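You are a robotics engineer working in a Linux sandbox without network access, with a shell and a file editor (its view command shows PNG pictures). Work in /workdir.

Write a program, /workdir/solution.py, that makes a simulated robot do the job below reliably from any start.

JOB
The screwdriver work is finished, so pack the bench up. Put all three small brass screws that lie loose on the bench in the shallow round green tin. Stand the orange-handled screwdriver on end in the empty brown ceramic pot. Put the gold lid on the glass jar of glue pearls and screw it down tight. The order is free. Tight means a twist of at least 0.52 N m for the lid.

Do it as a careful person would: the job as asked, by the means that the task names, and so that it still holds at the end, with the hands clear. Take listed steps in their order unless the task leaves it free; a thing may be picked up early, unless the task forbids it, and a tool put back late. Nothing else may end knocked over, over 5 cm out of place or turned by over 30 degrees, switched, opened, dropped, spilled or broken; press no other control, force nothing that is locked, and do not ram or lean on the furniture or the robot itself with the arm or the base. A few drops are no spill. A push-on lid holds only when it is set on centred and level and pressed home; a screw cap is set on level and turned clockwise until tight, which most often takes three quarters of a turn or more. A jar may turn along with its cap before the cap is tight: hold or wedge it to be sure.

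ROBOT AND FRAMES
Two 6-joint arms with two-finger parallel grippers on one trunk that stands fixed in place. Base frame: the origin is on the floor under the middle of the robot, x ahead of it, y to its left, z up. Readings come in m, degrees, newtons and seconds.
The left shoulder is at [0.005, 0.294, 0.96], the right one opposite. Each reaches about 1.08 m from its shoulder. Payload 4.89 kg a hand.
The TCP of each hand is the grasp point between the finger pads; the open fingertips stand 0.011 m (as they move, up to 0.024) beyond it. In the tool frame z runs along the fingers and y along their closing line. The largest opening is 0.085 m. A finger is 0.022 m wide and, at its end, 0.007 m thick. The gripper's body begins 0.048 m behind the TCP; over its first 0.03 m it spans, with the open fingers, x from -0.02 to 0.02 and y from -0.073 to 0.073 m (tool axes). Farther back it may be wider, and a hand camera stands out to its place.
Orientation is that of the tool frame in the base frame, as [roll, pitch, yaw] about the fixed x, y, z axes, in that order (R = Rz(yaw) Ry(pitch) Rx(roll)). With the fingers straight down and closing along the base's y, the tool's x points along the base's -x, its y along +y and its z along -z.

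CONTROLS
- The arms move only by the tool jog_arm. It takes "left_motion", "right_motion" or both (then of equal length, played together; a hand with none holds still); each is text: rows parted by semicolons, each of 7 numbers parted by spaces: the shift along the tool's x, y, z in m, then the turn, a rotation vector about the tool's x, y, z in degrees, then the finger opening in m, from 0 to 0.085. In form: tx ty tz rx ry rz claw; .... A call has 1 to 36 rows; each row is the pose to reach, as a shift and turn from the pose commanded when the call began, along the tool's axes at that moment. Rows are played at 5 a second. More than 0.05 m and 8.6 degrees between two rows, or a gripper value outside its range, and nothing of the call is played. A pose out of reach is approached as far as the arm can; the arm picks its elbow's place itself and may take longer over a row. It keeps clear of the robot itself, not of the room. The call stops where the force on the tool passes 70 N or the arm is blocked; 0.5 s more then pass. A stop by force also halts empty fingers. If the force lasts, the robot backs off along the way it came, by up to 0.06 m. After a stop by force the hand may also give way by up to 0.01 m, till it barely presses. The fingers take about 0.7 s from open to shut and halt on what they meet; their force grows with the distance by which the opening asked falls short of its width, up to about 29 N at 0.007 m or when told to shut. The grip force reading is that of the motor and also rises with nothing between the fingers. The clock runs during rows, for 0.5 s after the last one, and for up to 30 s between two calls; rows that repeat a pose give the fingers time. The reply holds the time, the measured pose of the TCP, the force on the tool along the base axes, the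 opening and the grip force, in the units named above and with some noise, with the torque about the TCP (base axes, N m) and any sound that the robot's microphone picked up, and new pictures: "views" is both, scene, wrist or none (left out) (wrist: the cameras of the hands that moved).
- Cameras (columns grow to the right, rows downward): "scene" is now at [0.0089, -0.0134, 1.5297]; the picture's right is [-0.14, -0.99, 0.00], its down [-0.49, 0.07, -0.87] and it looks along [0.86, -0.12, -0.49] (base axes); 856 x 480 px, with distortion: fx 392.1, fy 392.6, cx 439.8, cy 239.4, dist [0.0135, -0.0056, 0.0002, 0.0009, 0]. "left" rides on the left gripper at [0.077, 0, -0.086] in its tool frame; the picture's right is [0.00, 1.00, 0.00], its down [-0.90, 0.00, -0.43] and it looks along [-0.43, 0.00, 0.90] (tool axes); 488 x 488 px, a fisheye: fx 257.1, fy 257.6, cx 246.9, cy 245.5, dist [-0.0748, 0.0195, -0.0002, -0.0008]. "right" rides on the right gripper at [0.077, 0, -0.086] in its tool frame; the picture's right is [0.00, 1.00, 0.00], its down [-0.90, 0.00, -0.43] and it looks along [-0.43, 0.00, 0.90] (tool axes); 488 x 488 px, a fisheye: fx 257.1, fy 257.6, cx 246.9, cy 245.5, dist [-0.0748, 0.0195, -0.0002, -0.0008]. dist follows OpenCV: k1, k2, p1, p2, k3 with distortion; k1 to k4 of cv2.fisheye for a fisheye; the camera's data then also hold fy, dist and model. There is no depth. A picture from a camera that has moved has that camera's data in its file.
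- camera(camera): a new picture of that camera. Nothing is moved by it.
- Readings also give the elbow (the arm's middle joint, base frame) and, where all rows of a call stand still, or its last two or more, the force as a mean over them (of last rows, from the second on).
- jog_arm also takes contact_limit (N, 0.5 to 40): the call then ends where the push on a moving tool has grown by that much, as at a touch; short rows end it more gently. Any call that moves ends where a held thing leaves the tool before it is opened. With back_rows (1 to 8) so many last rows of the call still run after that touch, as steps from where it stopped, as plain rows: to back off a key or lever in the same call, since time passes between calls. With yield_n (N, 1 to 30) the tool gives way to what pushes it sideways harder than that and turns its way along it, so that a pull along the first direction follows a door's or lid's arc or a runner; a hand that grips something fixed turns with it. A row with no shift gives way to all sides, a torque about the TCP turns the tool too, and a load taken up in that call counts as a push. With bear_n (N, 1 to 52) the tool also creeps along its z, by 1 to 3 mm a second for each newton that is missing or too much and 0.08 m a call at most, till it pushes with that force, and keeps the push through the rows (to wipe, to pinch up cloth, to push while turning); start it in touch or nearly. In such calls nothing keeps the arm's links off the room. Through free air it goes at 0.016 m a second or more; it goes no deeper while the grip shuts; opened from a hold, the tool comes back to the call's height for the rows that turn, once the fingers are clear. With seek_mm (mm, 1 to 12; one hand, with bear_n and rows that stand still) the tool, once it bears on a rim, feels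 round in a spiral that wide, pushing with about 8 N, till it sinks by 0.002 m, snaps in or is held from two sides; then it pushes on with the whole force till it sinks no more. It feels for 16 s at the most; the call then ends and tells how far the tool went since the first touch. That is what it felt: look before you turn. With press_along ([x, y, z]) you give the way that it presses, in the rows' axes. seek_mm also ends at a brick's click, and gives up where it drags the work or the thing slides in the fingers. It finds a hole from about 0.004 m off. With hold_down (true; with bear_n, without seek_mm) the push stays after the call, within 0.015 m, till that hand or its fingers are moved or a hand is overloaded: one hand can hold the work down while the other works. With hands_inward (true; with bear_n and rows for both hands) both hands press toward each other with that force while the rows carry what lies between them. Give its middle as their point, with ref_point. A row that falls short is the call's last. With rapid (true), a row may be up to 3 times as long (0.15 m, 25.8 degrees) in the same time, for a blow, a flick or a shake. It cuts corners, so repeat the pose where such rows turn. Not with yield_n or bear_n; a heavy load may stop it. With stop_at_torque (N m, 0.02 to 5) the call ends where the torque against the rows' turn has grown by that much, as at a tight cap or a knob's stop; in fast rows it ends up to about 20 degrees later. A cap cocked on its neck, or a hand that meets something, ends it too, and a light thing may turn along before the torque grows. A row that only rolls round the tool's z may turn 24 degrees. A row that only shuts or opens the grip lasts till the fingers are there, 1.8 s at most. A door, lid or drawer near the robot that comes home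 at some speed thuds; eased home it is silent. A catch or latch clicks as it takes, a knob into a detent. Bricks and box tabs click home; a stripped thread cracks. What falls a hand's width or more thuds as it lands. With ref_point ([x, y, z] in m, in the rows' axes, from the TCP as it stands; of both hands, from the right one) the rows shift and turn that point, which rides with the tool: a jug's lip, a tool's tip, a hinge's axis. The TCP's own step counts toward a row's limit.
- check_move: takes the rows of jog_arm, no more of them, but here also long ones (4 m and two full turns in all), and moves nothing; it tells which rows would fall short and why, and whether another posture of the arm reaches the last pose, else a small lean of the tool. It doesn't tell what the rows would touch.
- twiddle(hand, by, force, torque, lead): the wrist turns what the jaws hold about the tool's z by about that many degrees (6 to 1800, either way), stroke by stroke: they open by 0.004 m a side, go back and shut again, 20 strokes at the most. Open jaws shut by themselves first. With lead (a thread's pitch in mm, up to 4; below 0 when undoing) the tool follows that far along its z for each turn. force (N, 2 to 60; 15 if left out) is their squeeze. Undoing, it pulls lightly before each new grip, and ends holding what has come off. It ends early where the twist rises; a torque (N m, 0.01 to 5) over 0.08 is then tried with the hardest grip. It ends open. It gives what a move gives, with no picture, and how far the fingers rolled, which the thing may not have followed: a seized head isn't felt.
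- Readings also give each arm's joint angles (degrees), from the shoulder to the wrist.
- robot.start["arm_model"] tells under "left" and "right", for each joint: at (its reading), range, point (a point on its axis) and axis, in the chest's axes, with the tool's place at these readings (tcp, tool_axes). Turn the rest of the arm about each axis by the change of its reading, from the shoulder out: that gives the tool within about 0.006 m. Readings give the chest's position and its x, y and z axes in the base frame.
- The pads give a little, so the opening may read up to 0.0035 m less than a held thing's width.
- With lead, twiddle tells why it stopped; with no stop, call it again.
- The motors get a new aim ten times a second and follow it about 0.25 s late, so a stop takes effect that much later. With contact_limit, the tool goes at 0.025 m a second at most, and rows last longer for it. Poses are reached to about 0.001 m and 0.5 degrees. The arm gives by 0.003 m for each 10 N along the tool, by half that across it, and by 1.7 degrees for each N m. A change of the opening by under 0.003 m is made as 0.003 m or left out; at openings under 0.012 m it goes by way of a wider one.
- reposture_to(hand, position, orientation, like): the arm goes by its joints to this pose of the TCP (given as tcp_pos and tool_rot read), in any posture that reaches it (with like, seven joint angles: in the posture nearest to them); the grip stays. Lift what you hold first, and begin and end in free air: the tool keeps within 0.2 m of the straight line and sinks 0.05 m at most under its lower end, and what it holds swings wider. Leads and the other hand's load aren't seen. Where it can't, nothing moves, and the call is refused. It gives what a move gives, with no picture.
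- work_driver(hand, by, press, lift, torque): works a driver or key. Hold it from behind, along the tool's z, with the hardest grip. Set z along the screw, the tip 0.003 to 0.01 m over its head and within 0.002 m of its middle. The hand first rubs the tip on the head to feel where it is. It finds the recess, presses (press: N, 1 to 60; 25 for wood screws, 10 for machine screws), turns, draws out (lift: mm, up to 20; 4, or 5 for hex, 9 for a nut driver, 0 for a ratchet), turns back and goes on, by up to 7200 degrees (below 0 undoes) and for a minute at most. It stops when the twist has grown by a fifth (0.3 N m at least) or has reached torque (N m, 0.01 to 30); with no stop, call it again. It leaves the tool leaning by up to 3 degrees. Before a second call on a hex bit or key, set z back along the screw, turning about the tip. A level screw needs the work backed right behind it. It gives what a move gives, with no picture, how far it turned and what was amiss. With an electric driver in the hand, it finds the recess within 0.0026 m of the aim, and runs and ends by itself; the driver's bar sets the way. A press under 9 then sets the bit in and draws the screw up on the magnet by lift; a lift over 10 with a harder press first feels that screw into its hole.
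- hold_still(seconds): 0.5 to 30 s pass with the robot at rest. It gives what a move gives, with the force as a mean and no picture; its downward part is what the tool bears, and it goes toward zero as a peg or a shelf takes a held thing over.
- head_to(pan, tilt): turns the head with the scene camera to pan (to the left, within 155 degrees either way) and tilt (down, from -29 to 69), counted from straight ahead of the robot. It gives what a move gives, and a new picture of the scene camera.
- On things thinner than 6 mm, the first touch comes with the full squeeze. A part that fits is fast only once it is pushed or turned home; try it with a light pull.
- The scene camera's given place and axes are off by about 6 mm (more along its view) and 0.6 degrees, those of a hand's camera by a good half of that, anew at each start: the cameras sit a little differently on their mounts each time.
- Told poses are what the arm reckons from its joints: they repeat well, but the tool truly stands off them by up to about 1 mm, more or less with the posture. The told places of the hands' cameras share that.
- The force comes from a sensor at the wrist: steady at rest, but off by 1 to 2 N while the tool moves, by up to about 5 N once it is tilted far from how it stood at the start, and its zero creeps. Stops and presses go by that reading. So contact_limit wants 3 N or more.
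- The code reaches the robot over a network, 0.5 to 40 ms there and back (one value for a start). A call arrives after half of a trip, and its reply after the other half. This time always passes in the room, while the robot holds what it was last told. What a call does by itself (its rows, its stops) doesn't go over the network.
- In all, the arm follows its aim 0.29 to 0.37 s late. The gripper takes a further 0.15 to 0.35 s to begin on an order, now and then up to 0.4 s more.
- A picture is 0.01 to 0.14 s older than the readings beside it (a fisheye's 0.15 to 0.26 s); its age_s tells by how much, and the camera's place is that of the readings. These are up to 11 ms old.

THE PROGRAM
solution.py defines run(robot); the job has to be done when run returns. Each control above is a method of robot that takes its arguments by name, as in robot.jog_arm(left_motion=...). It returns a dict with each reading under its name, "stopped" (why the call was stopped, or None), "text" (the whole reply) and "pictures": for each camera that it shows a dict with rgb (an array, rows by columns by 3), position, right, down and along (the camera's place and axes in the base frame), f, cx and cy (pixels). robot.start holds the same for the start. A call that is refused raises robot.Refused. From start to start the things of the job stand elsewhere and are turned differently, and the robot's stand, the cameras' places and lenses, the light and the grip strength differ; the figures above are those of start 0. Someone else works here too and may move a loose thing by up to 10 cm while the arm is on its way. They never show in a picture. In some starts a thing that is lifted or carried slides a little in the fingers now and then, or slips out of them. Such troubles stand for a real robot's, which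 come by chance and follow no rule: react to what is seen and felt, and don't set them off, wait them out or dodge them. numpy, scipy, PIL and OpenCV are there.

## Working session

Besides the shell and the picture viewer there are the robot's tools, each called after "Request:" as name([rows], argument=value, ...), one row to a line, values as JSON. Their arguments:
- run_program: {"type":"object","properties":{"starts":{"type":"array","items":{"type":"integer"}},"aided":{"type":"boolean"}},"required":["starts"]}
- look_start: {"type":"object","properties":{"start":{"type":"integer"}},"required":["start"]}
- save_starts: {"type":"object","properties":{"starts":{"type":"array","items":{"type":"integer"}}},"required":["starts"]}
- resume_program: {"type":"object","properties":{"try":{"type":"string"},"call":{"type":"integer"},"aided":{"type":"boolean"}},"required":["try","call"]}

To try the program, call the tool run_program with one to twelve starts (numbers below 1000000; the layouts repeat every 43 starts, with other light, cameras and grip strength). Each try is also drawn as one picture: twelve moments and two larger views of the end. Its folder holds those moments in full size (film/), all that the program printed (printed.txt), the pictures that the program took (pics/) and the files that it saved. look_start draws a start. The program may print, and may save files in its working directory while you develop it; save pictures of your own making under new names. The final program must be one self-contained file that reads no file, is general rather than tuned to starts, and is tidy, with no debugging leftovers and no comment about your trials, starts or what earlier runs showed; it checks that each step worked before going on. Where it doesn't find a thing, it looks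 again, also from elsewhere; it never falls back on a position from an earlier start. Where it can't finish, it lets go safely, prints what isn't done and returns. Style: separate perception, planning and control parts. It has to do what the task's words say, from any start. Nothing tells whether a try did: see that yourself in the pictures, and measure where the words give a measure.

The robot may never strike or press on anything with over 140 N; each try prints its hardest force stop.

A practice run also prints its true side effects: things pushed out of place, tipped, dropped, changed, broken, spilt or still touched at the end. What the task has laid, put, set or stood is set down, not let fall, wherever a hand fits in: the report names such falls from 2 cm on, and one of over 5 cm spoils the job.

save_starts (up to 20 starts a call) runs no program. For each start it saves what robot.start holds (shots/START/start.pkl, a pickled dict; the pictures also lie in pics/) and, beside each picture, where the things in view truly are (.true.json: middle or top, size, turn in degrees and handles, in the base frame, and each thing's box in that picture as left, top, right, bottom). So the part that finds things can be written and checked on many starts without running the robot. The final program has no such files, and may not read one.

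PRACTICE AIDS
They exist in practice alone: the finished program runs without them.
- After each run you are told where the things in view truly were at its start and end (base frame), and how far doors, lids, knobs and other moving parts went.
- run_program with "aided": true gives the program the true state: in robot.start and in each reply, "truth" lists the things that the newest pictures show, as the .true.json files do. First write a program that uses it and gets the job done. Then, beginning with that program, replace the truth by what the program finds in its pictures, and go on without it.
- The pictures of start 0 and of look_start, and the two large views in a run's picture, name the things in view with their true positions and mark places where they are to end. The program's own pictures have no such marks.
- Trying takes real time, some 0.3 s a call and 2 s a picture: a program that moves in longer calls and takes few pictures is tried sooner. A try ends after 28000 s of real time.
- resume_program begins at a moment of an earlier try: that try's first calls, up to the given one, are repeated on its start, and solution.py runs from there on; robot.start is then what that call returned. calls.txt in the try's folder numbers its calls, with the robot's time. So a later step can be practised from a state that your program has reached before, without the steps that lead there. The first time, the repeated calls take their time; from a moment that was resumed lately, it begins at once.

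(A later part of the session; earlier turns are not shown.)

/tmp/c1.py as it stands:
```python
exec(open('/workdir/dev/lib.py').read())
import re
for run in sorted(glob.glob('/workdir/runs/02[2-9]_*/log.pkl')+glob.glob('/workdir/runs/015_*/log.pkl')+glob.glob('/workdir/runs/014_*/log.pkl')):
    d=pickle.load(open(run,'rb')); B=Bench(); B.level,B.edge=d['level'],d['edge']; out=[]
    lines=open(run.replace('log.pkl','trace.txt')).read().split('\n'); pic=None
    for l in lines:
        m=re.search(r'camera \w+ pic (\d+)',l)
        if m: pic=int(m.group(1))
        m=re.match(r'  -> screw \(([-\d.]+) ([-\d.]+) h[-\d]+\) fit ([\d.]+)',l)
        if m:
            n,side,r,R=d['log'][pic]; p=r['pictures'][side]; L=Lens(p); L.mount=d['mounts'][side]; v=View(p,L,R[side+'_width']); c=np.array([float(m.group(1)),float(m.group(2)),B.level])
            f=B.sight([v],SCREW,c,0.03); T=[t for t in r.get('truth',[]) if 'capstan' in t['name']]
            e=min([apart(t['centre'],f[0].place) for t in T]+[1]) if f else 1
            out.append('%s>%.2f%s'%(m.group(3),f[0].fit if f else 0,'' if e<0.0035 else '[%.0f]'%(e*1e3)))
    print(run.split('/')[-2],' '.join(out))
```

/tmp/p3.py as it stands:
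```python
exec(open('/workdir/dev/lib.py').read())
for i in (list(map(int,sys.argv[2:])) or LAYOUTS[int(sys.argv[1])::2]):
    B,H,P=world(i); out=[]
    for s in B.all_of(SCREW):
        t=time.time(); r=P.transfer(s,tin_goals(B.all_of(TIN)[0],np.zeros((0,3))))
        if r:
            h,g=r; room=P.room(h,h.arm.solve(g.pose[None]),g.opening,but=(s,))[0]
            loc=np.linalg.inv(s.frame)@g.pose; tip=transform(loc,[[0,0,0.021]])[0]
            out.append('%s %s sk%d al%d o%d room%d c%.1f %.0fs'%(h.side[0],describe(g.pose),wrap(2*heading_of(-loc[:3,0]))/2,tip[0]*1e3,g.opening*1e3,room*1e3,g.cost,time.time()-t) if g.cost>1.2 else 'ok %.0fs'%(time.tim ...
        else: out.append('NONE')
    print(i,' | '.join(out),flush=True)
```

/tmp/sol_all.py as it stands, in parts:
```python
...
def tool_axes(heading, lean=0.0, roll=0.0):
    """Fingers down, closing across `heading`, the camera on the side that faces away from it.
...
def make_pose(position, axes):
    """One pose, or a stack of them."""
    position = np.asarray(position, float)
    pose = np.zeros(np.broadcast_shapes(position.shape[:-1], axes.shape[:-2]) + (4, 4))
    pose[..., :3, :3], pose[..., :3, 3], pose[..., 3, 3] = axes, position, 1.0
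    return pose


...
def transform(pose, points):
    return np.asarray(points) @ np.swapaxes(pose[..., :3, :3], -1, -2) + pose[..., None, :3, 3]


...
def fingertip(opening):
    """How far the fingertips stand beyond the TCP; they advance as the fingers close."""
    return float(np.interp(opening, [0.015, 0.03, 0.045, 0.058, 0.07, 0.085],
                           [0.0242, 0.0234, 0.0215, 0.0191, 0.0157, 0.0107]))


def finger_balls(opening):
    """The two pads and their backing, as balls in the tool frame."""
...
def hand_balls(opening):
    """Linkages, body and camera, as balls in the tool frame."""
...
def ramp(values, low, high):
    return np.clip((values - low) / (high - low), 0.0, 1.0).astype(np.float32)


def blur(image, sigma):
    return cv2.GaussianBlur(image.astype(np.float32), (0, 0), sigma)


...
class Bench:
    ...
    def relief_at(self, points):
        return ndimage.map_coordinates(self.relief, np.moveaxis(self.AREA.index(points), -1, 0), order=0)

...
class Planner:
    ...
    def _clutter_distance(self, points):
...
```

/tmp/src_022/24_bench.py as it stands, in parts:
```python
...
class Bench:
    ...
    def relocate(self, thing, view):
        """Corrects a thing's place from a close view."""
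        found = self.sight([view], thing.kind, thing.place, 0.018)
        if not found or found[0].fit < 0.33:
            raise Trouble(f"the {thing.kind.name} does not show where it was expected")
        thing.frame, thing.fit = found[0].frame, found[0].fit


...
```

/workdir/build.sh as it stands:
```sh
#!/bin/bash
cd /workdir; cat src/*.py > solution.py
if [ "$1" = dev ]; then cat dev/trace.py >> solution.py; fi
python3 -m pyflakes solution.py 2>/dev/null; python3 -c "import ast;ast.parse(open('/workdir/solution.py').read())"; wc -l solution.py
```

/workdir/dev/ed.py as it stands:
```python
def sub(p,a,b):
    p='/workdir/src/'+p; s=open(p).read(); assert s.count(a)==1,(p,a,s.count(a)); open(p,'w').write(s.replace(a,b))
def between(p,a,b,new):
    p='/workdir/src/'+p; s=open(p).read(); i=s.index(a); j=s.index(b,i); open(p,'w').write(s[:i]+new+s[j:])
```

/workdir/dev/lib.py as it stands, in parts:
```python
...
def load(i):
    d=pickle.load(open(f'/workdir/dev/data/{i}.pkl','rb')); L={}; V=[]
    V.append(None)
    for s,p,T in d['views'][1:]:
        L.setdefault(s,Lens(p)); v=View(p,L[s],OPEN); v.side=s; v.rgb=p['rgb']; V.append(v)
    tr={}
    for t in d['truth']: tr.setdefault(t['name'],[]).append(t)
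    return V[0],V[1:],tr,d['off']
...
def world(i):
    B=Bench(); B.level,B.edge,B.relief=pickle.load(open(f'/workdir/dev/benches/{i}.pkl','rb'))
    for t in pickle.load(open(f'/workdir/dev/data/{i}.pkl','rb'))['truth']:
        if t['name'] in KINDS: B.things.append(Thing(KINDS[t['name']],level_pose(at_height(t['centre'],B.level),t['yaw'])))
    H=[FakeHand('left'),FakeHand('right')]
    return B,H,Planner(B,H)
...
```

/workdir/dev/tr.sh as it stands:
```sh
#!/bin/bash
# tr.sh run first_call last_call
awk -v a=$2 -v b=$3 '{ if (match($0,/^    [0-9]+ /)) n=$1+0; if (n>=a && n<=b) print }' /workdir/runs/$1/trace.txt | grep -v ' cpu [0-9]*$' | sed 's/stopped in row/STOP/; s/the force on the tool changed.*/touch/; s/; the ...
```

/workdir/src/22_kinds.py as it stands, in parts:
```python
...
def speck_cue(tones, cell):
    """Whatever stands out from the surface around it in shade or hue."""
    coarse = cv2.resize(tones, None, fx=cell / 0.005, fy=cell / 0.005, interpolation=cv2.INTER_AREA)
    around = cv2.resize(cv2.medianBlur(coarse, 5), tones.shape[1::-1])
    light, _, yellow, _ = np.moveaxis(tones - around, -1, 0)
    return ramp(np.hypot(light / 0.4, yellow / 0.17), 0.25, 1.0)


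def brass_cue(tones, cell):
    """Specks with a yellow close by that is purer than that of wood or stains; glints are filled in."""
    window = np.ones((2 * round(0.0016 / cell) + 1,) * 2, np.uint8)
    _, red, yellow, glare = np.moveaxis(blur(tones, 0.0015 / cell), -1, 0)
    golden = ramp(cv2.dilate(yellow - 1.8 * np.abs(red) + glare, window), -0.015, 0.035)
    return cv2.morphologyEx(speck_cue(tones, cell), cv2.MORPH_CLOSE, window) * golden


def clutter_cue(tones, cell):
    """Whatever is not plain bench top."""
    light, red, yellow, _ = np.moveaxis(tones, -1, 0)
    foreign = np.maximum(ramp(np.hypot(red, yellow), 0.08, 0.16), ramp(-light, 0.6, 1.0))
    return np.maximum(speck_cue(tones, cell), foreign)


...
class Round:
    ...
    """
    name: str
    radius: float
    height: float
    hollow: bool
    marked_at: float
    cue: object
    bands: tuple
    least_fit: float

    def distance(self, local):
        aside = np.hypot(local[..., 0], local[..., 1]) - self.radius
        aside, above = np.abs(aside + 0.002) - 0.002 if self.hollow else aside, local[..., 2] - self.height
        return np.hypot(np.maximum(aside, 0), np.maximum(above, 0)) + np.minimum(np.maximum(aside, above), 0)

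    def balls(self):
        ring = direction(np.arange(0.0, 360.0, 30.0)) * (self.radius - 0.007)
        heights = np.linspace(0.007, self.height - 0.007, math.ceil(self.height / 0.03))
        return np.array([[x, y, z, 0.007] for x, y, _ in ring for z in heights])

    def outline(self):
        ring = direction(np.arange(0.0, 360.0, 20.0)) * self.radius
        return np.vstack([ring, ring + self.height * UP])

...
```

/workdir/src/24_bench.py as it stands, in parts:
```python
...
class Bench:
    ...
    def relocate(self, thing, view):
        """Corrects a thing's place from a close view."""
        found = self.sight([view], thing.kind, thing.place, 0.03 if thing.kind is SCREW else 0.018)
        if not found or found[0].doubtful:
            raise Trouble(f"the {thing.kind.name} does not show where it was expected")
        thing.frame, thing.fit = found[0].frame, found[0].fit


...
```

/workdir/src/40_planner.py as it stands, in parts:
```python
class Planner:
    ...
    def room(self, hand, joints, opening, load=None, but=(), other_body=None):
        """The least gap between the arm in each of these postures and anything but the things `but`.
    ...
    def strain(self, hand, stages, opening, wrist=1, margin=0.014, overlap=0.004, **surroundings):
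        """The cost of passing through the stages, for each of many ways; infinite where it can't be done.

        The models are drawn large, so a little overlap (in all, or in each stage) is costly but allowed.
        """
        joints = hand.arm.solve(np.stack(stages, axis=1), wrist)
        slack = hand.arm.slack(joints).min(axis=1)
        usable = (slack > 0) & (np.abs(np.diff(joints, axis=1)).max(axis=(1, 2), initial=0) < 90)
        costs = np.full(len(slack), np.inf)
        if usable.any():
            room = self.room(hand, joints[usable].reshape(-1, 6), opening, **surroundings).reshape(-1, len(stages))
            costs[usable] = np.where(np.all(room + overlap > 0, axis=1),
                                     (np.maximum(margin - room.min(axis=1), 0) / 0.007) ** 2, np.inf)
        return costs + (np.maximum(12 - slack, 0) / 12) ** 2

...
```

```bash
cd /workdir && python3 - <<'E'
exec(open('/workdir/dev/ed.py').read())
sub('24_bench.py','if not found or found[0].doubtful:','if not found or found[0].fit < 0.33:')
between('22_kinds.py','def brass_cue','def clutter_cue','''def brass_cue(tones, cell):
    """Specks that glint, or have a yellow close by that is purer than that of wood or stains."""
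    window = np.ones((2 * round(0.0016 / cell) + 1,) * 2, np.uint8)
    light, red, yellow, glare = np.moveaxis(blur(tones, 0.0015 / cell), -1, 0)
    glint = glare + 0.25 * np.maximum(light - blur(light, 0.003 / cell) - 0.02, 0.0)
    golden = ramp(cv2.dilate(yellow - 1.8 * np.abs(red), window) + cv2.dilate(glint, window), -0.025, 0.03)
    return cv2.morphologyEx(speck_cue(tones, cell), cv2.MORPH_CLOSE, window) * golden


''')
E
OMP_NUM_THREADS=1 python3 /tmp/c1.py | grep "014\|start28"; (OMP_NUM_THREADS=1 timeout 550 python3 /tmp/f6.py 0 & OMP_NUM_THREADS=1 timeout 550 python3 /tmp/f6.py 1; wait) | cut -c1-60
```

```text
014_start1 0.95>0.96 0.62>0.63 0.91>0.90 0.79>0.78[4]
022_start28 0.95>0.95[4] 0.96>0.96 0.94>0.94 0.46>0.23[466] 0.52>0.00[1000] 0.90>0.91
3 0.91 0.89 0.85 0.33X(0.83,0.28) 0.25X(0.97,-0.60) 0.23X(0.
7 0.91 0.84 0.74 0.26X(0.96,-0.65) 0.24X(0.99,0.10) 0.24X(0.
10 0.76 0.69 0.61 0.43X(0.63,-0.69) 0.36X(0.63,-0.58) 0.34X(
8 0.89 0.84 0.78 0.40X(0.64,-0.69) 0.37X(0.63,-0.63) 0.33X(0
11 0.94 0.92 0.88 0.36X(1.13,-0.53) 0.29X(1.14,-0.55) 0.25X(
12 0.77 0.70 0.69 0.28X(0.93,0.06) 0.23X(0.90,0.32) 0.23X(0.
14 0.78[3] 0.73 0.70[4] 0.26X(0.68,0.04) 0.24X(0.68,0.01) 0.
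16 0.89 0.87 0.75 0.48X(0.64,-0.69) 0.36X(0.99,-0.68) 0.34X(
17 0.94 0.93[3] 0.84 0.31X(0.69,-0.69) 0.30X(1.03,0.06) 0.29
18 0.89 0.69 0.64 0.28X(0.69,0.02) 0.24X(0.86,0.26) 0.22X(1.
20 0.91 0.71 0.59[4]F 0.31X(0.82,-0.68) 0.29X(0.59,-0.68) 0.
22 0.89 0.84 0.82 0.26X(0.98,0.06) 0.21X(0.63,0.17)
25 0.83 0.77 0.75[5] 0.30X(0.63,-0.16) 0.30X(0.64,0.06) 0.24
27 0.93 0.89 0.79 0.36X(0.69,-0.29) 0.25X(0.86,0.30) 0.23X(0
101 0.73 0.59 0.44[5]
100 0.84 0.83 0.73 0.36X(1.08,-0.65) 0.28X(0.95,-0.58) 0.21X
102 0.89 0.80[4] 0.60 0.37X(0.96,-0.64) 0.31X(0.69,-0.42)
104 0.69 0.61[4] 0.61[5] 0.29X(0.96,-0.64) 0.20X(0.85,0.26)
115 0.83 0.72 0.71 0.33X(0.58,0.55) 0.27X(0.58,-0.70) 0.22X(
105 0.86 0.77 0.37[4] 0.34X(0.91,-0.65) 0.22X(0.81,0.26)
123 0.79 0.77 0.71
121 0.65 0.59 0.52 0.50X(0.63,0.55) 0.27X(0.91,-0.60) 0.25X(
129 0.81 0.76 0.75 0.35X(0.58,0.55) 0.33X(0.58,0.19) 0.31X(0
128 0.93 0.80 0.48[4]
```

```bash
cd /workdir && ./build.sh dev
```

```text
1945 solution.py
```

Request:
run_program(starts=[5,28,21,17], aided=true)

```text
start 5: the program ran to its end; ended at 112 s after 35 calls; force stops 0; side effects: none; picture: runs/024_start5/film.png
truly, at the start (base frame, m): spare capstan middle [0.66, -0.267, 0.94], turned 178.0 degrees; green tin middle [0.771, -0.483, 0.945], turned 100.0 degrees; cross screwdriver middle [0.674, 0.063, 0.95], turned 68.0 degrees; brush jar middle [0.825, -0.094, 0.977], turned 23.0 degrees; jar of glue pearls middle [0.802, 0.029, 0.989], turned 53.0 degrees
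truly, at the end (base frame, m): spare capstan middle [0.66, -0.267, 0.94], turned 178.0 degrees; green tin middle [0.771, -0.483, 0.945], turned 100.0 degrees; spare capstan middle [0.944, -0.264, 0.94], turned 74.0 degrees; spare capstan middle [0.674, -0.3, 0.94], turned -176.0 degrees; cross screwdriver middle [0.674, 0.063, 0.95], turned 68.0 degrees; brush jar middle [0.825, -0.094, 0.977], turned 23.0 degrees; jar of glue pearls middle [0.802, 0.029, 0.989], turned 53.0 degrees; white keytop middle [1.0, -0.35, 0.956], turned -90.0 degrees; loose bare key middle [0.905, -0.023, 0.973], turned -90.0 degrees; key lead middle [1.027, -0.237, 0.944], turned -90.0 degrees; loose bare key middle [0.938, -0.023, 0.973], turned -90.0 degrees; key cradle middle [0.938, -0.035, 0.951], turned -90.0 degrees; key lead middle [1.045, -0.221, 0.944], turned -90.0 degrees; tin of key leads middle [1.05, -0.245, 0.945], turned -90.0 degrees; loose bare key middle [0.971, -0.023, 0.973], turned -90.0 degrees; white keytop middle [1.0, -0.49, 0.956], turned -90.0 degrees
truly, parts that move: glue pot switch turns from -14 (shut) to 14 (open) degrees: -14 at the start, -14 to -14 on the way, -14 at the end; kitchen scale tare button slides from 0 (shut) to 2 (open) mm: -0 at the start, -0 to -0 on the way, -0 at the end
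Traceback (most recent call last):
  File "solution.py", line 1549, in _hover_over
    self.bench.relocate(thing, hand.look())
    ~~~~~~~~~~~~~~~~~~~^^^^^^^^^^^^^^^^^^^^
  File "solution.py", line 1915, in g
    r = f(*a, **k)
  File "solution.py", line 753, in relocate
    raise Trouble(f"the {thing.kind.name} does not show where it was expected")
<run_path>.Trouble: the screw does not show where it was expected

During handling of the above exception, another exception occurred:

Traceback (most recent call last):
  File "solution.py", line 1940, in run
    job.run()
    ~~~~~~~^^
  File "solution.py", line 1847, in run
    step()
    ~~~~^^
  File "solution.py", line 1915, in g
    r = f(*a, **k)
  File "solution.py", line 1789, in pack_screws
    self.worker.carry(screw, lambda: tin_goals(tin, taken))
    ~~~~~~~~~~~~~~~~~^^^^^^^^^^^^^^^^^^^^^^^^^^^^^^^^^^^^^^
  File "solution.py", line 1649, in carry
    hand = self.pick(thing, goals_now())
  File "solution.py", line 1915, in g
    r = f(*a, **k)
  File "solution.py", line 1573, in pick
    hand, grasp = self._hover_over(thing, goals)
                  ~~~~~~~~~~~~~~~~^^^^^^^^^^^^^^
  File "solution.py", line 1551, in _hover_over
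    self.inspect(thing, hand)
    ~~~~~~~~~~~~^^^^^^^^^^^^^
  File "solution.py", line 1915, in g
    r = f(*a, **k)
  File "solution.py", line 1519, in inspect
    height = max(0.2, thing.kind.height + 0.15)
                      ^^^^^^^^^^^^^^^^^
AttributeError: 'Long' object has no attribute 'height'

calls 35 time 112.1 cpu 33

start 28: the program ran to its end; ended at 735 s after 280 calls; force stops 0; side effects: none; picture: runs/024_start28/film.png
truly, at the start (base frame, m): green tin middle [0.698, -0.319, 0.945], turned 150.0 degrees; spare capstan middle [0.804, -0.144, 0.94], turned -119.0 degrees; spare capstan middle [0.834, 0.066, 0.94], turned -75.0 degrees; cross screwdriver middle [0.653, 0.192, 0.95], turned -85.0 degrees; brush jar middle [0.656, -0.136, 0.977], turned -94.0 degrees; jar of glue pearls middle [0.691, -0.005, 0.989], turned 108.0 degrees
truly, at the end (base frame, m): spare capstan middle [0.7, -0.321, 0.944], turned -82.0 degrees; green tin middle [0.697, -0.317, 0.945], turned 149.0 degrees; spare capstan middle [0.715, -0.312, 0.944], turned -158.0 degrees; spare capstan middle [0.683, -0.302, 0.944], turned -47.0 degrees; cross screwdriver middle [0.672, -0.135, 1.039], turned 4.0 degrees; brush jar middle [0.656, -0.136, 0.977], turned -94.0 degrees; jar of glue pearls middle [0.69, -0.004, 0.989], turned 108.0 degrees
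truly, parts that move: kitchen scale tare button slides from 0 (shut) to 2 (open) mm: -0 at the start, -0 to -0 on the way, -0 at the end; glue pot switch turns from -14 (shut) to 14 (open) degrees: -14 at the start, -14 to -14 on the way, -14 at the end; jacket thermometer needle turns from 0 (shut) to 270 (open) degrees: 0 at the start, 0 to 0 on the way, 0 at the end; liner thermometer needle turns from 0 (shut) to 270 (open) degrees: 0 at the start, 0 to 0 on the way, 0 at the end
Trouble: the screw slipped out of the fingers.
Trouble: the fingers met something on their way to the screw.
calls 280 time 734.7 cpu 133

start 21: the program ran to its end; ended at 119 s after 37 calls; force stops 0; side effects: none; picture: runs/024_start21/film.png
truly, at the start (base frame, m): green tin middle [0.808, -0.366, 0.945], turned 152.0 degrees; spare capstan middle [0.657, -0.155, 0.94], turned -176.0 degrees; spare capstan middle [0.786, -0.196, 0.94], turned 80.0 degrees; cross screwdriver middle [0.73, 0.01, 0.95], turned 87.0 degrees; brush jar middle [0.828, -0.115, 0.977], turned -140.0 degrees; jar of glue pearls middle [0.812, 0.104, 0.989], turned -22.0 degrees; lid middle [0.77, 0.25, 0.942], turned -90.0 degrees
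truly, at the end (base frame, m): spare capstan middle [0.828, -0.182, 0.94], turned -18.0 degrees; green tin middle [0.808, -0.366, 0.945], turned 152.0 degrees; spare capstan middle [0.657, -0.155, 0.94], turned -176.0 degrees; spare capstan middle [0.786, -0.196, 0.94], turned 80.0 degrees; cross screwdriver middle [0.73, 0.01, 0.95], turned 87.0 degrees; brush jar middle [0.828, -0.115, 0.977], turned -140.0 degrees; jar of glue pearls middle [0.812, 0.104, 0.989], turned -22.0 degrees; white keytop middle [1.0, -0.3, 0.956], turned -90.0 degrees; white keytop middle [1.0, -0.335, 0.956], turned -90.0 degrees; key lead middle [1.027, -0.188, 0.944], turned -90.0 degrees; key lead middle [1.032, -0.212, 0.944], turned -90.0 degrees; key lead middle [1.045, -0.171, 0.944], turned -90.0 degrees; tin of key leads middle [1.05, -0.195, 0.945], turned -90.0 degrees; key lead middle [1.055, -0.22, 0.944], turned -90.0 degrees; white keytop middle [1.0, -0.37, 0.956], turned -90.0 degrees; key lead middle [1.068, -0.179, 0.944], turned -90.0 degrees
truly, parts that move: kitchen scale tare button slides from 0 (shut) to 2 (open) mm: -0 at the start, -0 to -0 on the way, -0 at the end; glue pot switch turns from -14 (shut) to 14 (open) degrees: -14 at the start, -14 to -14 on the way, -14 at the end; jacket thermometer needle turns from 0 (shut) to 270 (open) degrees: 0 at the start, 0 to 0 on the way, 0 at the end
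Traceback (most recent call last):
  File "solution.py", line 1549, in _hover_over
    self.bench.relocate(thing, hand.look())
    ~~~~~~~~~~~~~~~~~~~^^^^^^^^^^^^^^^^^^^^
  File "solution.py", line 1915, in g
    r = f(*a, **k)
  File "solution.py", line 753, in relocate
    raise Trouble(f"the {thing.kind.name} does not show where it was expected")
<run_path>.Trouble: the screw does not show where it was expected

During handling of the above exception, another exception occurred:

Traceback (most recent call last):
  File "solution.py", line 1940, in run
    job.run()
    ~~~~~~~^^
  File "solution.py", line 1847, in run
    step()
    ~~~~^^
  File "solution.py", line 1915, in g
    r = f(*a, **k)
  File "solution.py", line 1789, in pack_screws
    self.worker.carry(screw, lambda: tin_goals(tin, taken))
    ~~~~~~~~~~~~~~~~~^^^^^^^^^^^^^^^^^^^^^^^^^^^^^^^^^^^^^^
  File "solution.py", line 1649, in carry
    hand = self.pick(thing, goals_now())
  File "solution.py", line 1915, in g
    r = f(*a, **k)
  File "solution.py", line 1573, in pick
    hand, grasp = self._hover_over(thing, goals)
                  ~~~~~~~~~~~~~~~~^^^^^^^^^^^^^^
  File "solution.py", line 1551, in _hover_over
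    self.inspect(thing, hand)
    ~~~~~~~~~~~~^^^^^^^^^^^^^
  File "solution.py", line 1915, in g
    r = f(*a, **k)
  File "solution.py", line 1519, in inspect
    height = max(0.2, thing.kind.height + 0.15)
                      ^^^^^^^^^^^^^^^^^
AttributeError: 'Long' object has no attribute 'height'

calls 37 time 118.8 cpu 37

start 17: the program ran to its end; ended at 144 s after 52 calls; force stops 0; side effects: none; picture: runs/024_start17/film.png
truly, at the start (base frame, m): green tin middle [0.859, -0.402, 0.945], turned -64.0 degrees; cross screwdriver middle [0.737, 0.003, 0.95], turned -67.0 degrees; brush jar middle [0.867, 0.005, 0.977], turned 126.0 degrees; jar of glue pearls middle [0.726, 0.336, 0.989], turned 37.0 degrees
truly, at the end (base frame, m): spare capstan middle [0.79, -0.319, 0.937], turned -20.0 degrees; green tin middle [0.859, -0.402, 0.945], turned -64.0 degrees; spare capstan middle [0.857, -0.419, 0.944], turned 79.0 degrees; spare capstan middle [0.888, 0.078, 0.94], turned 174.0 degrees; cross screwdriver middle [0.737, 0.003, 0.95], turned -67.0 degrees; brush jar middle [0.867, 0.005, 0.977], turned 126.0 degrees; jar of glue pearls middle [0.726, 0.336, 0.989], turned 37.0 degrees; white keytop middle [1.05, -0.3, 0.956], turned -90.0 degrees; white keytop middle [1.05, -0.37, 0.956], turned -90.0 degrees; loose bare key middle [0.955, 0.027, 0.973], turned -90.0 degrees; white keytop middle [1.05, -0.405, 0.956], turned -90.0 degrees; key lead middle [1.077, -0.188, 0.944], turned -90.0 degrees; key lead middle [1.082, -0.212, 0.944], turned -90.0 degrees; loose bare key middle [0.988, 0.027, 0.973], turned -90.0 degrees; key cradle middle [0.988, 0.015, 0.951], turned -90.0 degrees; white keytop middle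 [1.05, -0.44, 0.956], turned -90.0 degrees
truly, parts that move: glue pot switch turns from -14 (shut) to 14 (open) degrees: -14 at the start, -14 to -14 on the way, -14 at the end; kitchen scale tare button slides from 0 (shut) to 2 (open) mm: -0 at the start, -0 to -0 on the way, -0 at the end; jacket thermometer needle turns from 0 (shut) to 270 (open) degrees: 0 at the start, 0 to 0 on the way, 0 at the end
Traceback (most recent call last):
  File "solution.py", line 1549, in _hover_over
    self.bench.relocate(thing, hand.look())
    ~~~~~~~~~~~~~~~~~~~^^^^^^^^^^^^^^^^^^^^
  File "solution.py", line 1915, in g
    r = f(*a, **k)
  File "solution.py", line 753, in relocate
    raise Trouble(f"the {thing.kind.name} does not show where it was expected")
<run_path>.Trouble: the screw does not show where it was expected

During handling of the above exception, another exception occurred:

Traceback (most recent call last):
  File "solution.py", line 1940, in run
    job.run()
    ~~~~~~~^^
  File "solution.py", line 1847, in run
    step()
    ~~~~^^
  File "solution.py", line 1915, in g
    r = f(*a, **k)
  File "solution.py", line 1789, in pack_screws
    self.worker.carry(screw, lambda: tin_goals(tin, taken))
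    ~~~~~~~~~~~~~~~~~^^^^^^^^^^^^^^^^^^^^^^^^^^^^^^^^^^^^^^
  File "solution.py", line 1649, in carry
    hand = self.pick(thing, goals_now())
  File "solution.py", line 1915, in g
    r = f(*a, **k)
  File "solution.py", line 1573, in pick
    hand, grasp = self._hover_over(thing, goals)
                  ~~~~~~~~~~~~~~~~^^^^^^^^^^^^^^
  File "solution.py", line 1551, in _hover_over
    self.inspect(thing, hand)
    ~~~~~~~~~~~~^^^^^^^^^^^^^
  File "solution.py", line 1915, in g
    r = f(*a, **k)
  File "solution.py", line 1519, in inspect
    height = max(0.2, thing.kind.height + 0.15)
                      ^^^^^^^^^^^^^^^^^
AttributeError: 'Long' object has no attribute 'height'

calls 52 time 144.3 cpu 35
```

```bash
cd /workdir && python3 dev/brief.py 024 | cut -c1-420
```

```text
== 024_start5
  tin0/0; 
  !! call 35 pic 11: the screw does not show where it was expected {'screw': [([0.66, -0.267, 0.94], 0), ([0.944, -0.264, 0.94], 0), ([0.674, -0.3, 0.94], 9)], 'tin': [([0.771, -0.483, 0.945], 0)], 'screwdriver': [([0.674, 0.063, 0.95], 0)], 'pot': [([0.825, -0.094, 0.977], 0)], 'jar': [([0.802, 0.029, 0.989], 0)]}
   grip 27
== 024_start17
  tin0/0; tin1/120; 
  !! call 52 pic 14: the screw does not show where it was expected {'screw': [([0.79, -0.319, 0.937], 162), ([0.857, -0.419, 0.944], 9), ([0.888, 0.078, 0.94], 0)], 'tin': [([0.859, -0.402, 0.945], 0)], 'screwdriver': [([0.737, 0.003, 0.95], 0)], 'pot': [([0.867, 0.005, 0.977], 0)], 'jar': [([0.726, 0.336, 0.989], 0)]}
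   grip 44
== 024_start21
  tin0/0; screw h55 l8 r0 c2.5; screw h57 l8 r0 c2.0; screw h37 l0 r0 c2.1; 
  !! call 37 pic 11: the screw does not show where it was expected {'screw': [([0.828, -0.182, 0.94], 45), ([0.657, -0.155, 0.94], 0), ([0.786, -0.196, 0.94], 0)], 'tin': [([0.808, -0.366, 0.945], 0)], 'screwdriver': [([0.73, 0.01, 0.95], 0)], 'pot': [([0.828, -0.115, 0.977], 0)], 'jar': [([0.812, 0.104, 0.989], 0)]}
   grip 20
== 024_start28
  tin0/0; screw p10 fit0.95 e4; 
  !! call 36 pic 10: the screw slipped out of the fingers
   tin0/0; tin1/135; LOAD screw pic 25  [-3. -2. -3.] tilt 7; tin2/281; screw h-155 l-40 r-5 c12.4; screw h-152 l-40 r-5 c10.8; screw h-129 l-48 r0 c11.3; screw h-131 l-48 r0 c10.8; screw h-131 l-48 r0 c14.8; screw h-132 l-48 r0 c14.5; screw h-155 l-40 r0 c14.9; screw h-154 l-40 r0 c15.2; 
  !! call 119 pic 30: the fingers met something on their way to the screw
   tin2/275; screw h171 l-40 r-10 c15.9; screw h174 l-40 r-10 c14.4; LOAD screw pic 42  [-2.  8. -6.] tilt 11; tin3/456; seat1216; seat1241; seat1194; twist 0.74; b357; b0; c386; grip 26
```

```bash
cd /workdir && python3 - <<'E'
exec(open('/workdir/dev/ed.py').read())
sub('22_kinds.py','''    least_fit: float

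    def balls(self):
        return np.array([[along''','''    least_fit: float

    @property
    def height(self):
        return 2 * self.axis_height

    def balls(self):
        return np.array([[along''')
E
dev/tr.sh 024_start28 90 160 | grep -v "jog 3 \|jog 2 \|jog 4 \|jog 5 \|camera\| l jog\|^     [a-z]" | cut -c1-135; dev/tr.sh 024_start28 24 37
```

```text
    90 274s r jog 19 c (0.6944 -0.3171 0.0328 h150 l-16 r-5) w0.0104 [-0.4, -0.5, 1.3] g26 Tz 0.08 STOP 9 (right hand): touch
    92 278s r jog 9  (0.6770 -0.3138 0.0901 h150 l-16 r-5) w0.0208 [-0.5, -0.5, 0.4] g0 Tz 0.05 
    93 282s r jog 6  (0.6330 -0.2804 0.1135 h150 l0 r0) w0.0848 [0.0, -0.3, -0.5] g0 Tz 0.0 
  -> tin (0.6996 -0.3196 h0) fit 0.88 err (2 -1) z0.010 yaw-150 tilt0
  TIN count 2 area 281 pic 26
  -> right (1.0298 -0.0353 0.0240 h-155 l-40 r-5) o0.052 cost 12.4
    95 289s r jog 26  (0.8274 -0.1601 0.1690 h-15 l16 r14) w0.0520 [-1.4, 0.5, 0.7] g0 Tz 0.0 
    96 294s r jog 25  (0.9974 -0.0566 0.0695 h-156 l-40 r-5) w0.0520 [-0.7, 1.0, 0.4] g0 Tz -0.03 
  -> screw (1.0320 -0.0390 h70) fit 0.96 err (2 1) z0.005 yaw-0 tilt0
  -> right (1.0278 -0.0432 0.0253 h-152 l-40 r-5) o0.036 cost 10.8
    99 303s r jog 23 c (1.0236 -0.0454 0.0323 h-152 l-40 r-5) w0.0360 [-0.3, 0.4, 2.0] g0 Tz -0.03 STOP 18 (right hand): touch
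  -> right (1.0309 -0.0327 0.0230 h-129 l-48 r0) o0.032 cost 11.3
    102 310s r jog 7  (1.0027 -0.0675 0.0627 h-129 l-48 r0) w0.0320 [-1.1, 1.7, 0.7] g0 Tz -0.15 
  -> screw (1.0320 -0.0390 h69) fit 0.95 err (2 1) z0.005 yaw-2 tilt0
  -> right (1.0311 -0.0327 0.0230 h-131 l-48 r0) o0.032 cost 10.8
    105 316s r jog 23 c (1.0207 -0.0449 0.0388 h-131 l-48 r0) w0.0320 [-0.6, 2.3, 1.2] g0 Tz -0.12 STOP 11 (right hand): touch
    107 319s r jog 6  (0.9917 -0.0792 0.0779 h-131 l-48 r0) w0.0320 [-0.6, 1.6, 0.4] g0 Tz -0.11 
  -> right (1.0311 -0.0327 0.0230 h-131 l-48 r0) o0.032 cost 14.8
  -> screw (1.0320 -0.0385 h67) fit 0.94 err (2 2) z0.005 yaw-3 tilt0
  -> right (1.0313 -0.0322 0.0230 h-132 l-48 r0) o0.032 cost 14.5
    111 328s r jog 23 c (1.0190 -0.0462 0.0395 h-133 l-48 r0) w0.0320 [-0.8, 1.7, 1.8] g0 Tz -0.14 STOP 10 (right hand): touch
    113 331s r jog 6  (0.9891 -0.0787 0.0797 h-133 l-48 r0) w0.0320 [-0.7, 1.6, 0.7] g0 Tz -0.11 
  -> right (1.0308 -0.0323 0.0229 h-155 l-40 r0) o0.044 cost 14.9
    114 335s r jog 7  (0.9959 -0.0489 0.0686 h-156 l-40 r0) w0.0440 [-0.5, 0.3, 1.1] g0 Tz 0.03 
  -> screw (1.0320 -0.0385 h69) fit 0.91 err (2 2) z0.005 yaw-2 tilt0
  -> right (1.0306 -0.0323 0.0229 h-154 l-40 r0) o0.044 cost 15.2
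    117 341s r jog 23 c (1.0212 -0.0361 0.0345 h-154 l-40 r0) w0.0440 [-0.4, 0.2, 1.6] g0 Tz 0.02 STOP 12 (right hand): touch
!! pick the fingers met something on their way to the screw 
!! pack_screws the fingers met something on their way to the screw 
    120 351s r jog 30  (0.4167 -0.6176 0.3172 h0 l0 r0) w0.0440 [0.1, 0.1, 0.3] g0 Tz 0.01 
    130 379s r jog 15  (0.7767 -0.5315 0.1829 h30 l0 r0) w0.0853 [-0.3, -0.3, 0.1] g0 Tz 0.01 
    132 383s r jog 15  (0.8635 -0.4085 0.1839 h110 l0 r0) w0.0853 [0.0, -0.4, -0.2] g0 Tz 0.03 
    134 388s r jog 22  (0.7827 -0.3762 0.1834 h-20 l0 r0) w0.0853 [-0.1, -0.1, -0.3] g0 Tz 0.0 
    136 393s r jog 16  (0.8631 -0.3223 0.1830 h-110 l0 r0) w0.0853 [0.0, -0.6, -0.5] g0 Tz 0.02 
    138 398s r jog 24  (0.7760 -0.0822 0.1828 h30 l0 r0) w0.0853 [0.1, -0.8, -0.1] g0 Tz 0.0 
    140 403s r jog 22  (0.4194 -0.6178 0.3206 h0 l0 r0) w0.0853 [0.5, 0.0, 0.0] g0 Tz 0.02 
  -> level 0.9343 edge 0.632
    141 432s r jog 19  (0.7782 -0.3193 0.1136 h0 l0 r0) w0.0853 [0.2, -0.1, 0.5] g0 Tz 0.02 
  -> tin (0.6994 -0.3199 h0) fit 0.87 err (1 -1) z0.010 yaw-150 tilt0
  TIN count 2 area 275 pic 40
  -> right (1.0261 -0.0389 0.0263 h171 l-40 r-10) o0.048 cost 15.9
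    143 440s r jog 32  (0.9883 -0.0446 0.0712 h171 l-40 r-10) w0.0480 [-0.6, -1.4, 0.8] g0 Tz 0.23 
  -> screw (1.0315 -0.0395 h69) fit 0.94 err (2 1) z0.005 yaw-2 tilt0
  -> right (1.0267 -0.0421 0.0263 h174 l-40 r-10) o0.048 cost 14.4
    146 448s r jog 23 c (1.0272 -0.0419 0.0271 h174 l-40 r-10) w0.0484 [-0.5, -1.3, 1.7] g1 Tz 0.14 STOP 23 (right hand): touch
    154 464s r jog 22  (0.8309 -0.1527 0.1253 h96 l-14 r-1) w0.0096 [-0.1, -1.4, 0.0] g26 Tz 0.05 
    155 469s r jog 21  (0.7386 -0.3126 0.0604 h25 l-40 r-10) w0.0096 [1.0, -0.6, -1.8] g26 Tz -0.15 
  LOAD screw pic 42 true-expected in tool mm [-2.  8. -6.] tilt 11
  -> tin (0.7000 -0.3190 h0) fit 0.91 err (2 -0) z0.010 yaw-150 tilt0
    158 473s r jog 19 c (0.7049 -0.3293 0.0308 h25 l-40 r-10) w0.0096 [0.7, -0.2, -0.7] g26 Tz -0.12 STOP 11 (right hand): touch
    160 477s r jog 9  (0.7356 -0.3033 0.0761 h25 l-40 r-10) w0.0200 [0.6, -0.9, -1.6] g0 Tz -0.16 
    24 93s r jog 20  (0.8355 0.0412 0.0817 h83 l16 r0) w0.0364 [-0.1, 1.1, -0.3] g0 Tz 0.03 
    25 camera right pic 10
  -> screw (0.8355 0.0615 h-76) fit 0.95 err (1 -4) z0.005 yaw-2 tilt0
  -> right (0.8377 0.0541 0.0241 h83 l16 r0) o0.036 cost 0.7
    26 96s r jog 4  (0.8351 0.0374 0.0824 h83 l16 r0) w0.0364 [-0.6, 1.4, 0.2] g0 Tz -0.01 
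    27 100s r jog 23 c (0.8379 0.0535 0.0252 h83 l16 r0) w0.0364 [-1.1, 1.4, 1.1] g0 Tz 0.01 STOP 22 (right hand): touch
    28 102s r jog 2  (0.8380 0.0536 0.0253 h83 l16 r0) w0.0364 [-0.7, 1.4, 0.5] g0 Tz 0.01 
    29 103s r jog 3  (0.8380 0.0535 0.0258 h83 l16 r0) w0.0304 [0.2, 1.4, 1.6] g0 Tz 0.02 
    30 105s r jog 3  (0.8375 0.0534 0.0262 h83 l16 r0) w0.0236 [-1.8, 1.3, 3.2] g1 Tz 0.02 
    31 106s r jog 3  (0.8379 0.0528 0.0266 h83 l16 r0) w0.0180 [0.1, 1.3, 3.1] g0 Tz 0.03 
    32 107s r jog 3  (0.8376 0.0533 0.0267 h83 l16 r0) w0.0104 [-1.1, 0.0, 3.2] g1 Tz 0.0 
    33 109s r jog 3  (0.8375 0.0533 0.0267 h83 l16 r0) w0.0104 [-0.4, 1.2, 2.7] g22 Tz 0.01 
    34 111s r jog 5  (0.8371 0.0457 0.0518 h83 l16 r0) w0.0000 [-0.1, 0.8, -0.2] g14 Tz 0.02 STOP 5 (right hand): the held thing left the tool
    35 113s r jog 3  (0.8371 0.0456 0.0519 h83 l16 r0) w0.0220 [-0.1, 0.8, 0.3] g0 Tz 0.02 
    36 115s r jog 9  (0.8350 0.0289 0.1098 h83 l16 r0) w0.0220 [-0.5, 1.1, -0.7] g0 Tz 0.0 
!! pick the screw slipped out of the fingers 
!! pack_screws the screw slipped out of the fingers 
    37 121s r jog 27  (0.4163 -0.6150 0.3205 h0 l0 r0) w0.0220 [-0.2, 0.7, 0.0] g0 Tz 0.03 
```

```bash
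cd /workdir && cat > /tmp/m1.py <<'E'
exec(open('/workdir/dev/lib.py').read())
d=pickle.load(open('/workdir/runs/024_start28/log.pkl','rb'))
B,H,P=world(28); B.relief=d['relief']
for (x,y,z,h,l,r,o,t) in [(1.0236,-0.0454,0.0323,-152,-40,-5,.036,1),(1.0207,-0.0449,0.0388,-131,-48,0,.032,1),(1.0190,-0.0462,0.0395,-133,-48,0,.032,1),(1.0212,-0.0361,0.0345,-154,-40,0,.044,1),(1.0204,-0.0385,0.0351,-150,-40,0,.0364,1),(1.0272,-0.0419,0.0271,174,-40,-10,.048,0)]:
    T=make_pose([x-0.001,y,z+0.935],tool_axes(np.array(float(h)),l,r)); b=np.vstack([finger_balls(o),hand_balls(o)]); c=transform(T,b[:,:3])
    dx=np.maximum(c[:,0]-0.9825,0); dz=np.maximum(c[:,2]-0.979,0); g=np.hypot(dx,dz)-b[:,3]; k=np.argmin(g)
    g2=P._clutter_distance(c)-b[:,3]
    edge=np.linalg.inv(T)@np.array([[0.9825,yy,0.979,1] for yy in (c[k,1]-0.02,c[k,1],c[k,1]+0.02)]).T
    print(t,'true gap %.1f'%(g[k]*1e3),'ball',(b[k]*1e3).round(),'relief gap %.1f'%(g2.min()*1e3),'tip %.1f'%(fingertip(o)*1e3),'edge in tool',(edge[:3].T*1e3).round().tolist())
print((B.relief_at(np.array([[x,-0.06,0] for x in np.arange(0.96,1.0,0.002)]))*1e3).round())
E
OMP_NUM_THREADS=1 python3 /tmp/m1.py
```

```text
1 true gap -4.7 ball [ -7. -38. -27.  12.] relief gap -5.1 tip 22.6 edge in tool [[-20.0, -21.0, -30.0], [-13.0, -38.0, -23.0], [-5.0, -55.0, -15.0]]
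1 true gap -4.4 ball [ -7. -36. -27.  12.] relief gap -5.7 tip 23.1 edge in tool [[-20.0, -18.0, -30.0], [-10.0, -31.0, -19.0], [0.0, -44.0, -8.0]]
1 true gap -4.6 ball [ -7. -24. -23.  11.] relief gap -5.0 tip 23.1 edge in tool [[-22.0, -13.0, -32.0], [-13.0, -26.0, -21.0], [-3.0, -40.0, -10.0]]
1 true gap -4.3 ball [ -7. -42. -28.  12.] relief gap -6.1 tip 21.6 edge in tool [[-17.0, -23.0, -27.0], [-11.0, -41.0, -21.0], [-4.0, -59.0, -16.0]]
1 true gap -4.4 ball [ -7. -38. -27.  12.] relief gap -5.7 tip 22.6 edge in tool [[-18.0, -20.0, -27.0], [-10.0, -37.0, -20.0], [-3.0, -54.0, -14.0]]
0 true gap -0.7 ball [ -7.  48. -46.  12.] relief gap -5.3 tip 20.9 edge in tool [[-17.0, 69.0, -49.0], [-18.0, 49.0, -47.0], [-20.0, 29.0, -44.0]]
[45. 45. 45. 45. 45. 45. 45. 45. 45. 45. 45. 45. 45. 45. 45.  0.  0.  0.
  0.  0.  0.]
```

```bash
cd /workdir && python3 - <<'E'
exec(open('/workdir/dev/ed.py').read())
sub('40_planner.py','''            costs[usable] = np.where(np.all(room + overlap > 0, axis=1),
                                     (np.maximum(margin - room.min(axis=1), 0) / 0.007) ** 2, np.inf)
''','''            least = room.min(axis=1)
            tightness = (np.maximum(margin - least, 0) / 0.007) ** 2 + (np.minimum(least + 0.003, 0) / 0.002) ** 2
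            costs[usable] = np.where(np.all(room + overlap > 0, axis=1), tightness, np.inf)
''')
E
OMP_NUM_THREADS=1 python3 /tmp/p3.py 0 5 28 21; ./build.sh dev; (for i in $(seq 1 40); do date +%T; top -bn1 | sed -n '3p;8,10p'; sleep 45; done > /tmp/top.log 2>&1 &)
```

```text
5 ok 4s | ok 1s | r h84 l0 r-5 sk10 al-10 o36 room7 c2.5 1s
28 ok 2s | r h176 l-40 r-5 sk-75 al2 o40 room-4 c11.4 2s | ok 1s
21 ok 4s | ok 1s | r h54 l8 r0 sk51 al2 o44 room6 c2.5 1s
1950 solution.py
```

Request:
run_program(starts=[5,21,17,14], aided=true)

```text
start 5: the program ran to its end; ended at 512 s after 201 calls; force stops 0; side effects: none; picture: runs/025_start5/film.png
truly, at the start (base frame, m): spare capstan middle [0.66, -0.267, 0.94], turned 178.0 degrees; green tin middle [0.771, -0.483, 0.945], turned 100.0 degrees; cross screwdriver middle [0.674, 0.063, 0.95], turned 68.0 degrees; brush jar middle [0.825, -0.094, 0.977], turned 23.0 degrees; jar of glue pearls middle [0.802, 0.029, 0.989], turned 53.0 degrees
truly, at the end (base frame, m): green tin middle [0.766, -0.48, 0.945], turned 100.0 degrees; cross screwdriver middle [0.818, -0.094, 1.04], turned -169.0 degrees; brush jar middle [0.825, -0.094, 0.977], turned 23.0 degrees; jar of glue pearls middle [0.803, 0.028, 0.989], turned 50.0 degrees
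truly, parts that move: glue pot switch turns from -14 (shut) to 14 (open) degrees: -14 at the start, -14 to -14 on the way, -14 at the end; kitchen scale tare button slides from 0 (shut) to 2 (open) mm: -0 at the start, -0 to -0 on the way, -0 at the end; jacket thermometer needle turns from 0 (shut) to 270 (open) degrees: 0 at the start, 0 to 0 on the way, 0 at the end
calls 201 time 512.2 cpu 57

start 21: the program ran to its end; ended at 515 s after 228 calls; force stops 0; side effects: none; picture: runs/025_start21/film.png
truly, at the start (base frame, m): green tin middle [0.808, -0.366, 0.945], turned 152.0 degrees; spare capstan middle [0.657, -0.155, 0.94], turned -176.0 degrees; spare capstan middle [0.786, -0.196, 0.94], turned 80.0 degrees; cross screwdriver middle [0.73, 0.01, 0.95], turned 87.0 degrees; brush jar middle [0.828, -0.115, 0.977], turned -140.0 degrees; jar of glue pearls middle [0.812, 0.104, 0.989], turned -22.0 degrees; lid middle [0.77, 0.25, 0.942], turned -90.0 degrees
truly, at the end (base frame, m): spare capstan middle [0.824, -0.355, 0.943], turned 24.0 degrees; green tin middle [0.807, -0.365, 0.945], turned 152.0 degrees; spare capstan middle [0.801, -0.38, 0.944], turned 61.0 degrees; cross screwdriver middle [0.841, -0.114, 1.041], turned 17.0 degrees; brush jar middle [0.828, -0.115, 0.977], turned -139.0 degrees; jar of glue pearls middle [0.812, 0.105, 0.989], turned -23.0 degrees
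truly, parts that move: kitchen scale tare button slides from 0 (shut) to 2 (open) mm: -0 at the start, -0 to -0 on the way, -0 at the end; glue pot switch turns from -14 (shut) to 14 (open) degrees: -14 at the start, -14 to -14 on the way, -14 at the end; jacket thermometer needle turns from 0 (shut) to 270 (open) degrees: 0 at the start, 0 to 0 on the way, 0 at the end
calls 228 time 515.4 cpu 55

start 17: the program ran to its end; ended at 431 s after 162 calls; force stops 0; side effects: none; picture: runs/025_start17/film.png
truly, at the start (base frame, m): green tin middle [0.859, -0.402, 0.945], turned -64.0 degrees; cross screwdriver middle [0.737, 0.003, 0.95], turned -67.0 degrees; brush jar middle [0.867, 0.005, 0.977], turned 126.0 degrees; jar of glue pearls middle [0.726, 0.336, 0.989], turned 37.0 degrees
truly, at the end (base frame, m): green tin middle [0.859, -0.402, 0.945], turned -64.0 degrees; spare capstan middle [0.856, -0.421, 0.944], turned 79.0 degrees; cross screwdriver middle [0.846, 0.015, 1.036], turned 154.0 degrees; brush jar middle [0.867, 0.005, 0.977], turned 126.0 degrees; jar of glue pearls middle [0.725, 0.338, 0.989], turned 37.0 degrees
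truly, parts that move: glue pot switch turns from -14 (shut) to 14 (open) degrees: -14 at the start, -14 to -14 on the way, -14 at the end; kitchen scale tare button slides from 0 (shut) to 2 (open) mm: -0 at the start, -0 to -0 on the way, -0 at the end; jacket thermometer needle turns from 0 (shut) to 270 (open) degrees: 0 at the start, 0 to 0 on the way, 0 at the end
calls 162 time 431.3 cpu 61

start 14: the program ran to its end; ended at 538 s after 202 calls; force stops 0; side effects: brush jar was pushed out of place; picture: runs/025_start14/film.png
truly, at the start (base frame, m): green tin middle [0.754, -0.39, 0.945], turned 70.0 degrees; cross screwdriver middle [0.791, -0.086, 0.95], turned -8.0 degrees; brush jar middle [0.772, -0.252, 0.977], turned -92.0 degrees; jar of glue pearls middle [0.738, 0.067, 0.989], turned -137.0 degrees
truly, at the end (base frame, m): spare capstan middle [0.771, -0.39, 0.944], turned 176.0 degrees; green tin middle [0.754, -0.39, 0.945], turned 70.0 degrees; spare capstan middle [0.751, -0.371, 0.943], turned -94.0 degrees; spare capstan middle [0.74, -0.395, 0.944], turned 20.0 degrees; cross screwdriver middle [0.884, -0.331, 1.04], turned 125.0 degrees; brush jar middle [0.889, -0.337, 0.977], turned -61.0 degrees; jar of glue pearls middle [0.74, 0.067, 0.989], turned -137.0 degrees
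truly, parts that move: glue pot switch turns from -14 (shut) to 14 (open) degrees: -14 at the start, -14 to -14 on the way, -14 at the end; jacket thermometer needle turns from 0 (shut) to 270 (open) degrees: 0 at the start, 0 to 0 on the way, 0 at the end; kitchen scale tare button slides from 0 (shut) to 2 (open) mm: -0 at the start, -0 to -0 on the way, -0 at the end
Trouble: no further screw was found.
calls 202 time 538.1 cpu 87
```

```bash
cd /workdir && python3 dev/brief.py 025 | cut -c1-420; sed -n '11,25p' /tmp/top.log
```

```text
== 025_start5
  tin0/0; tin1/132; LOAD screw pic 14  [-3.  1. -1.] tilt 6; tin2/232; screw h84 l0 r-5 c3.8; screw h87 l0 r-5 c3.6; tin3/409; move jar; seat1290; seat1210; twist 0.74; move jar; b379; b21; c480; grip 35
== 025_start14
  tin0/0; tin1/139; tin2/292; 
  !! call 60 pic 16: the screw does not show where it was expected {'screw': [([0.77, -0.389, 0.944], 9), ([0.906, -0.247, 0.939], 62), ([0.739, -0.395, 0.944], 9)], 'tin': [([0.754, -0.39, 0.945], 0)], 'screwdriver': [([0.791, -0.086, 0.95], 0)], 'pot': [([0.889, -0.337, 0.977], 0)], 'jar': [([0.738, 0.067, 0.989], 0)]}
   tin2/310; screw h-4 l16 r-5 c3.0; screw h-1 l8 r-5 c2.5; tin3/468; seat1283; seat1199; twist 0.72; driver h-6 l-15 r10 c2.0; driver h-6 l-15 r10 c1.7; b414; b40; c385; grip 39
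== 025_start17
  tin0/0; tin1/129; LOAD screw pic 14  [ 3.  1. -2.] tilt 8; tin2/242; screw h-17 l32 r0 c3.7; screw h-11 l32 r-5 c4.0; LOAD screw pic 17  [-3. -1. -1.] tilt 1; tin3/411; seat1204; twist 0.72; b355; b1; c498; grip 44
== 025_start21
  tin0/0; screw h54 l8 r0 c2.4; screw h42 l0 r0 c2.0; LOAD screw pic 11  [-7.  6. -0.] tilt 61; tin1/150; tin2/319; tin4/494; lid p19 fit0.77 e4; seat1303; seat1305; seat1301; seat1303; seat1218; jar p22 fit0.51 e1; twist 0.74; b377; b19; c345; grip 25
20:04:22
%Cpu(s):  0.0 us,  0.0 sy,  0.0 ni,100.0 id,  0.0 wa,  0.0 hi,  0.0 si,  0.0 st 
    1 root      10 -10   67068  15192   9252 S   0.0   0.4   0:53.27 process_a+
    2 root      20   0       0      0      0 S   0.0   0.0   0:00.02 kthreadd
    3 root      20   0       0      0      0 S   0.0   0.0   0:00.00 pool_work+
20:05:08
%Cpu(s):  0.0 us,  0.0 sy,  0.0 ni,100.0 id,  0.0 wa,  0.0 hi,  0.0 si,  0.0 st 
  435 root      20   0   20340  14580   5488 S   4.9   0.4   4:49.47 python3.13
    1 root      10 -10   67624  15788   9252 S   0.0   0.4   0:53.41 process_a+
    2 root      20   0       0      0      0 S   0.0   0.0   0:00.02 kthreadd
20:05:53
%Cpu(s): 90.9 us,  6.8 sy,  0.0 ni,  0.0 id,  0.0 wa,  0.0 hi,  0.0 si,  2.3 st 
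 6403 agent     20   0  676224 275868  55892 R  49.0   6.8   0:05.82 python3.13
 6415 agent     20   0  697976 307440  58904 R  49.0   7.5   0:07.49 python3.13
 6419 agent     20   0  685548 292132  56032 R  49.0   7.2   0:06.88 python3.13
```

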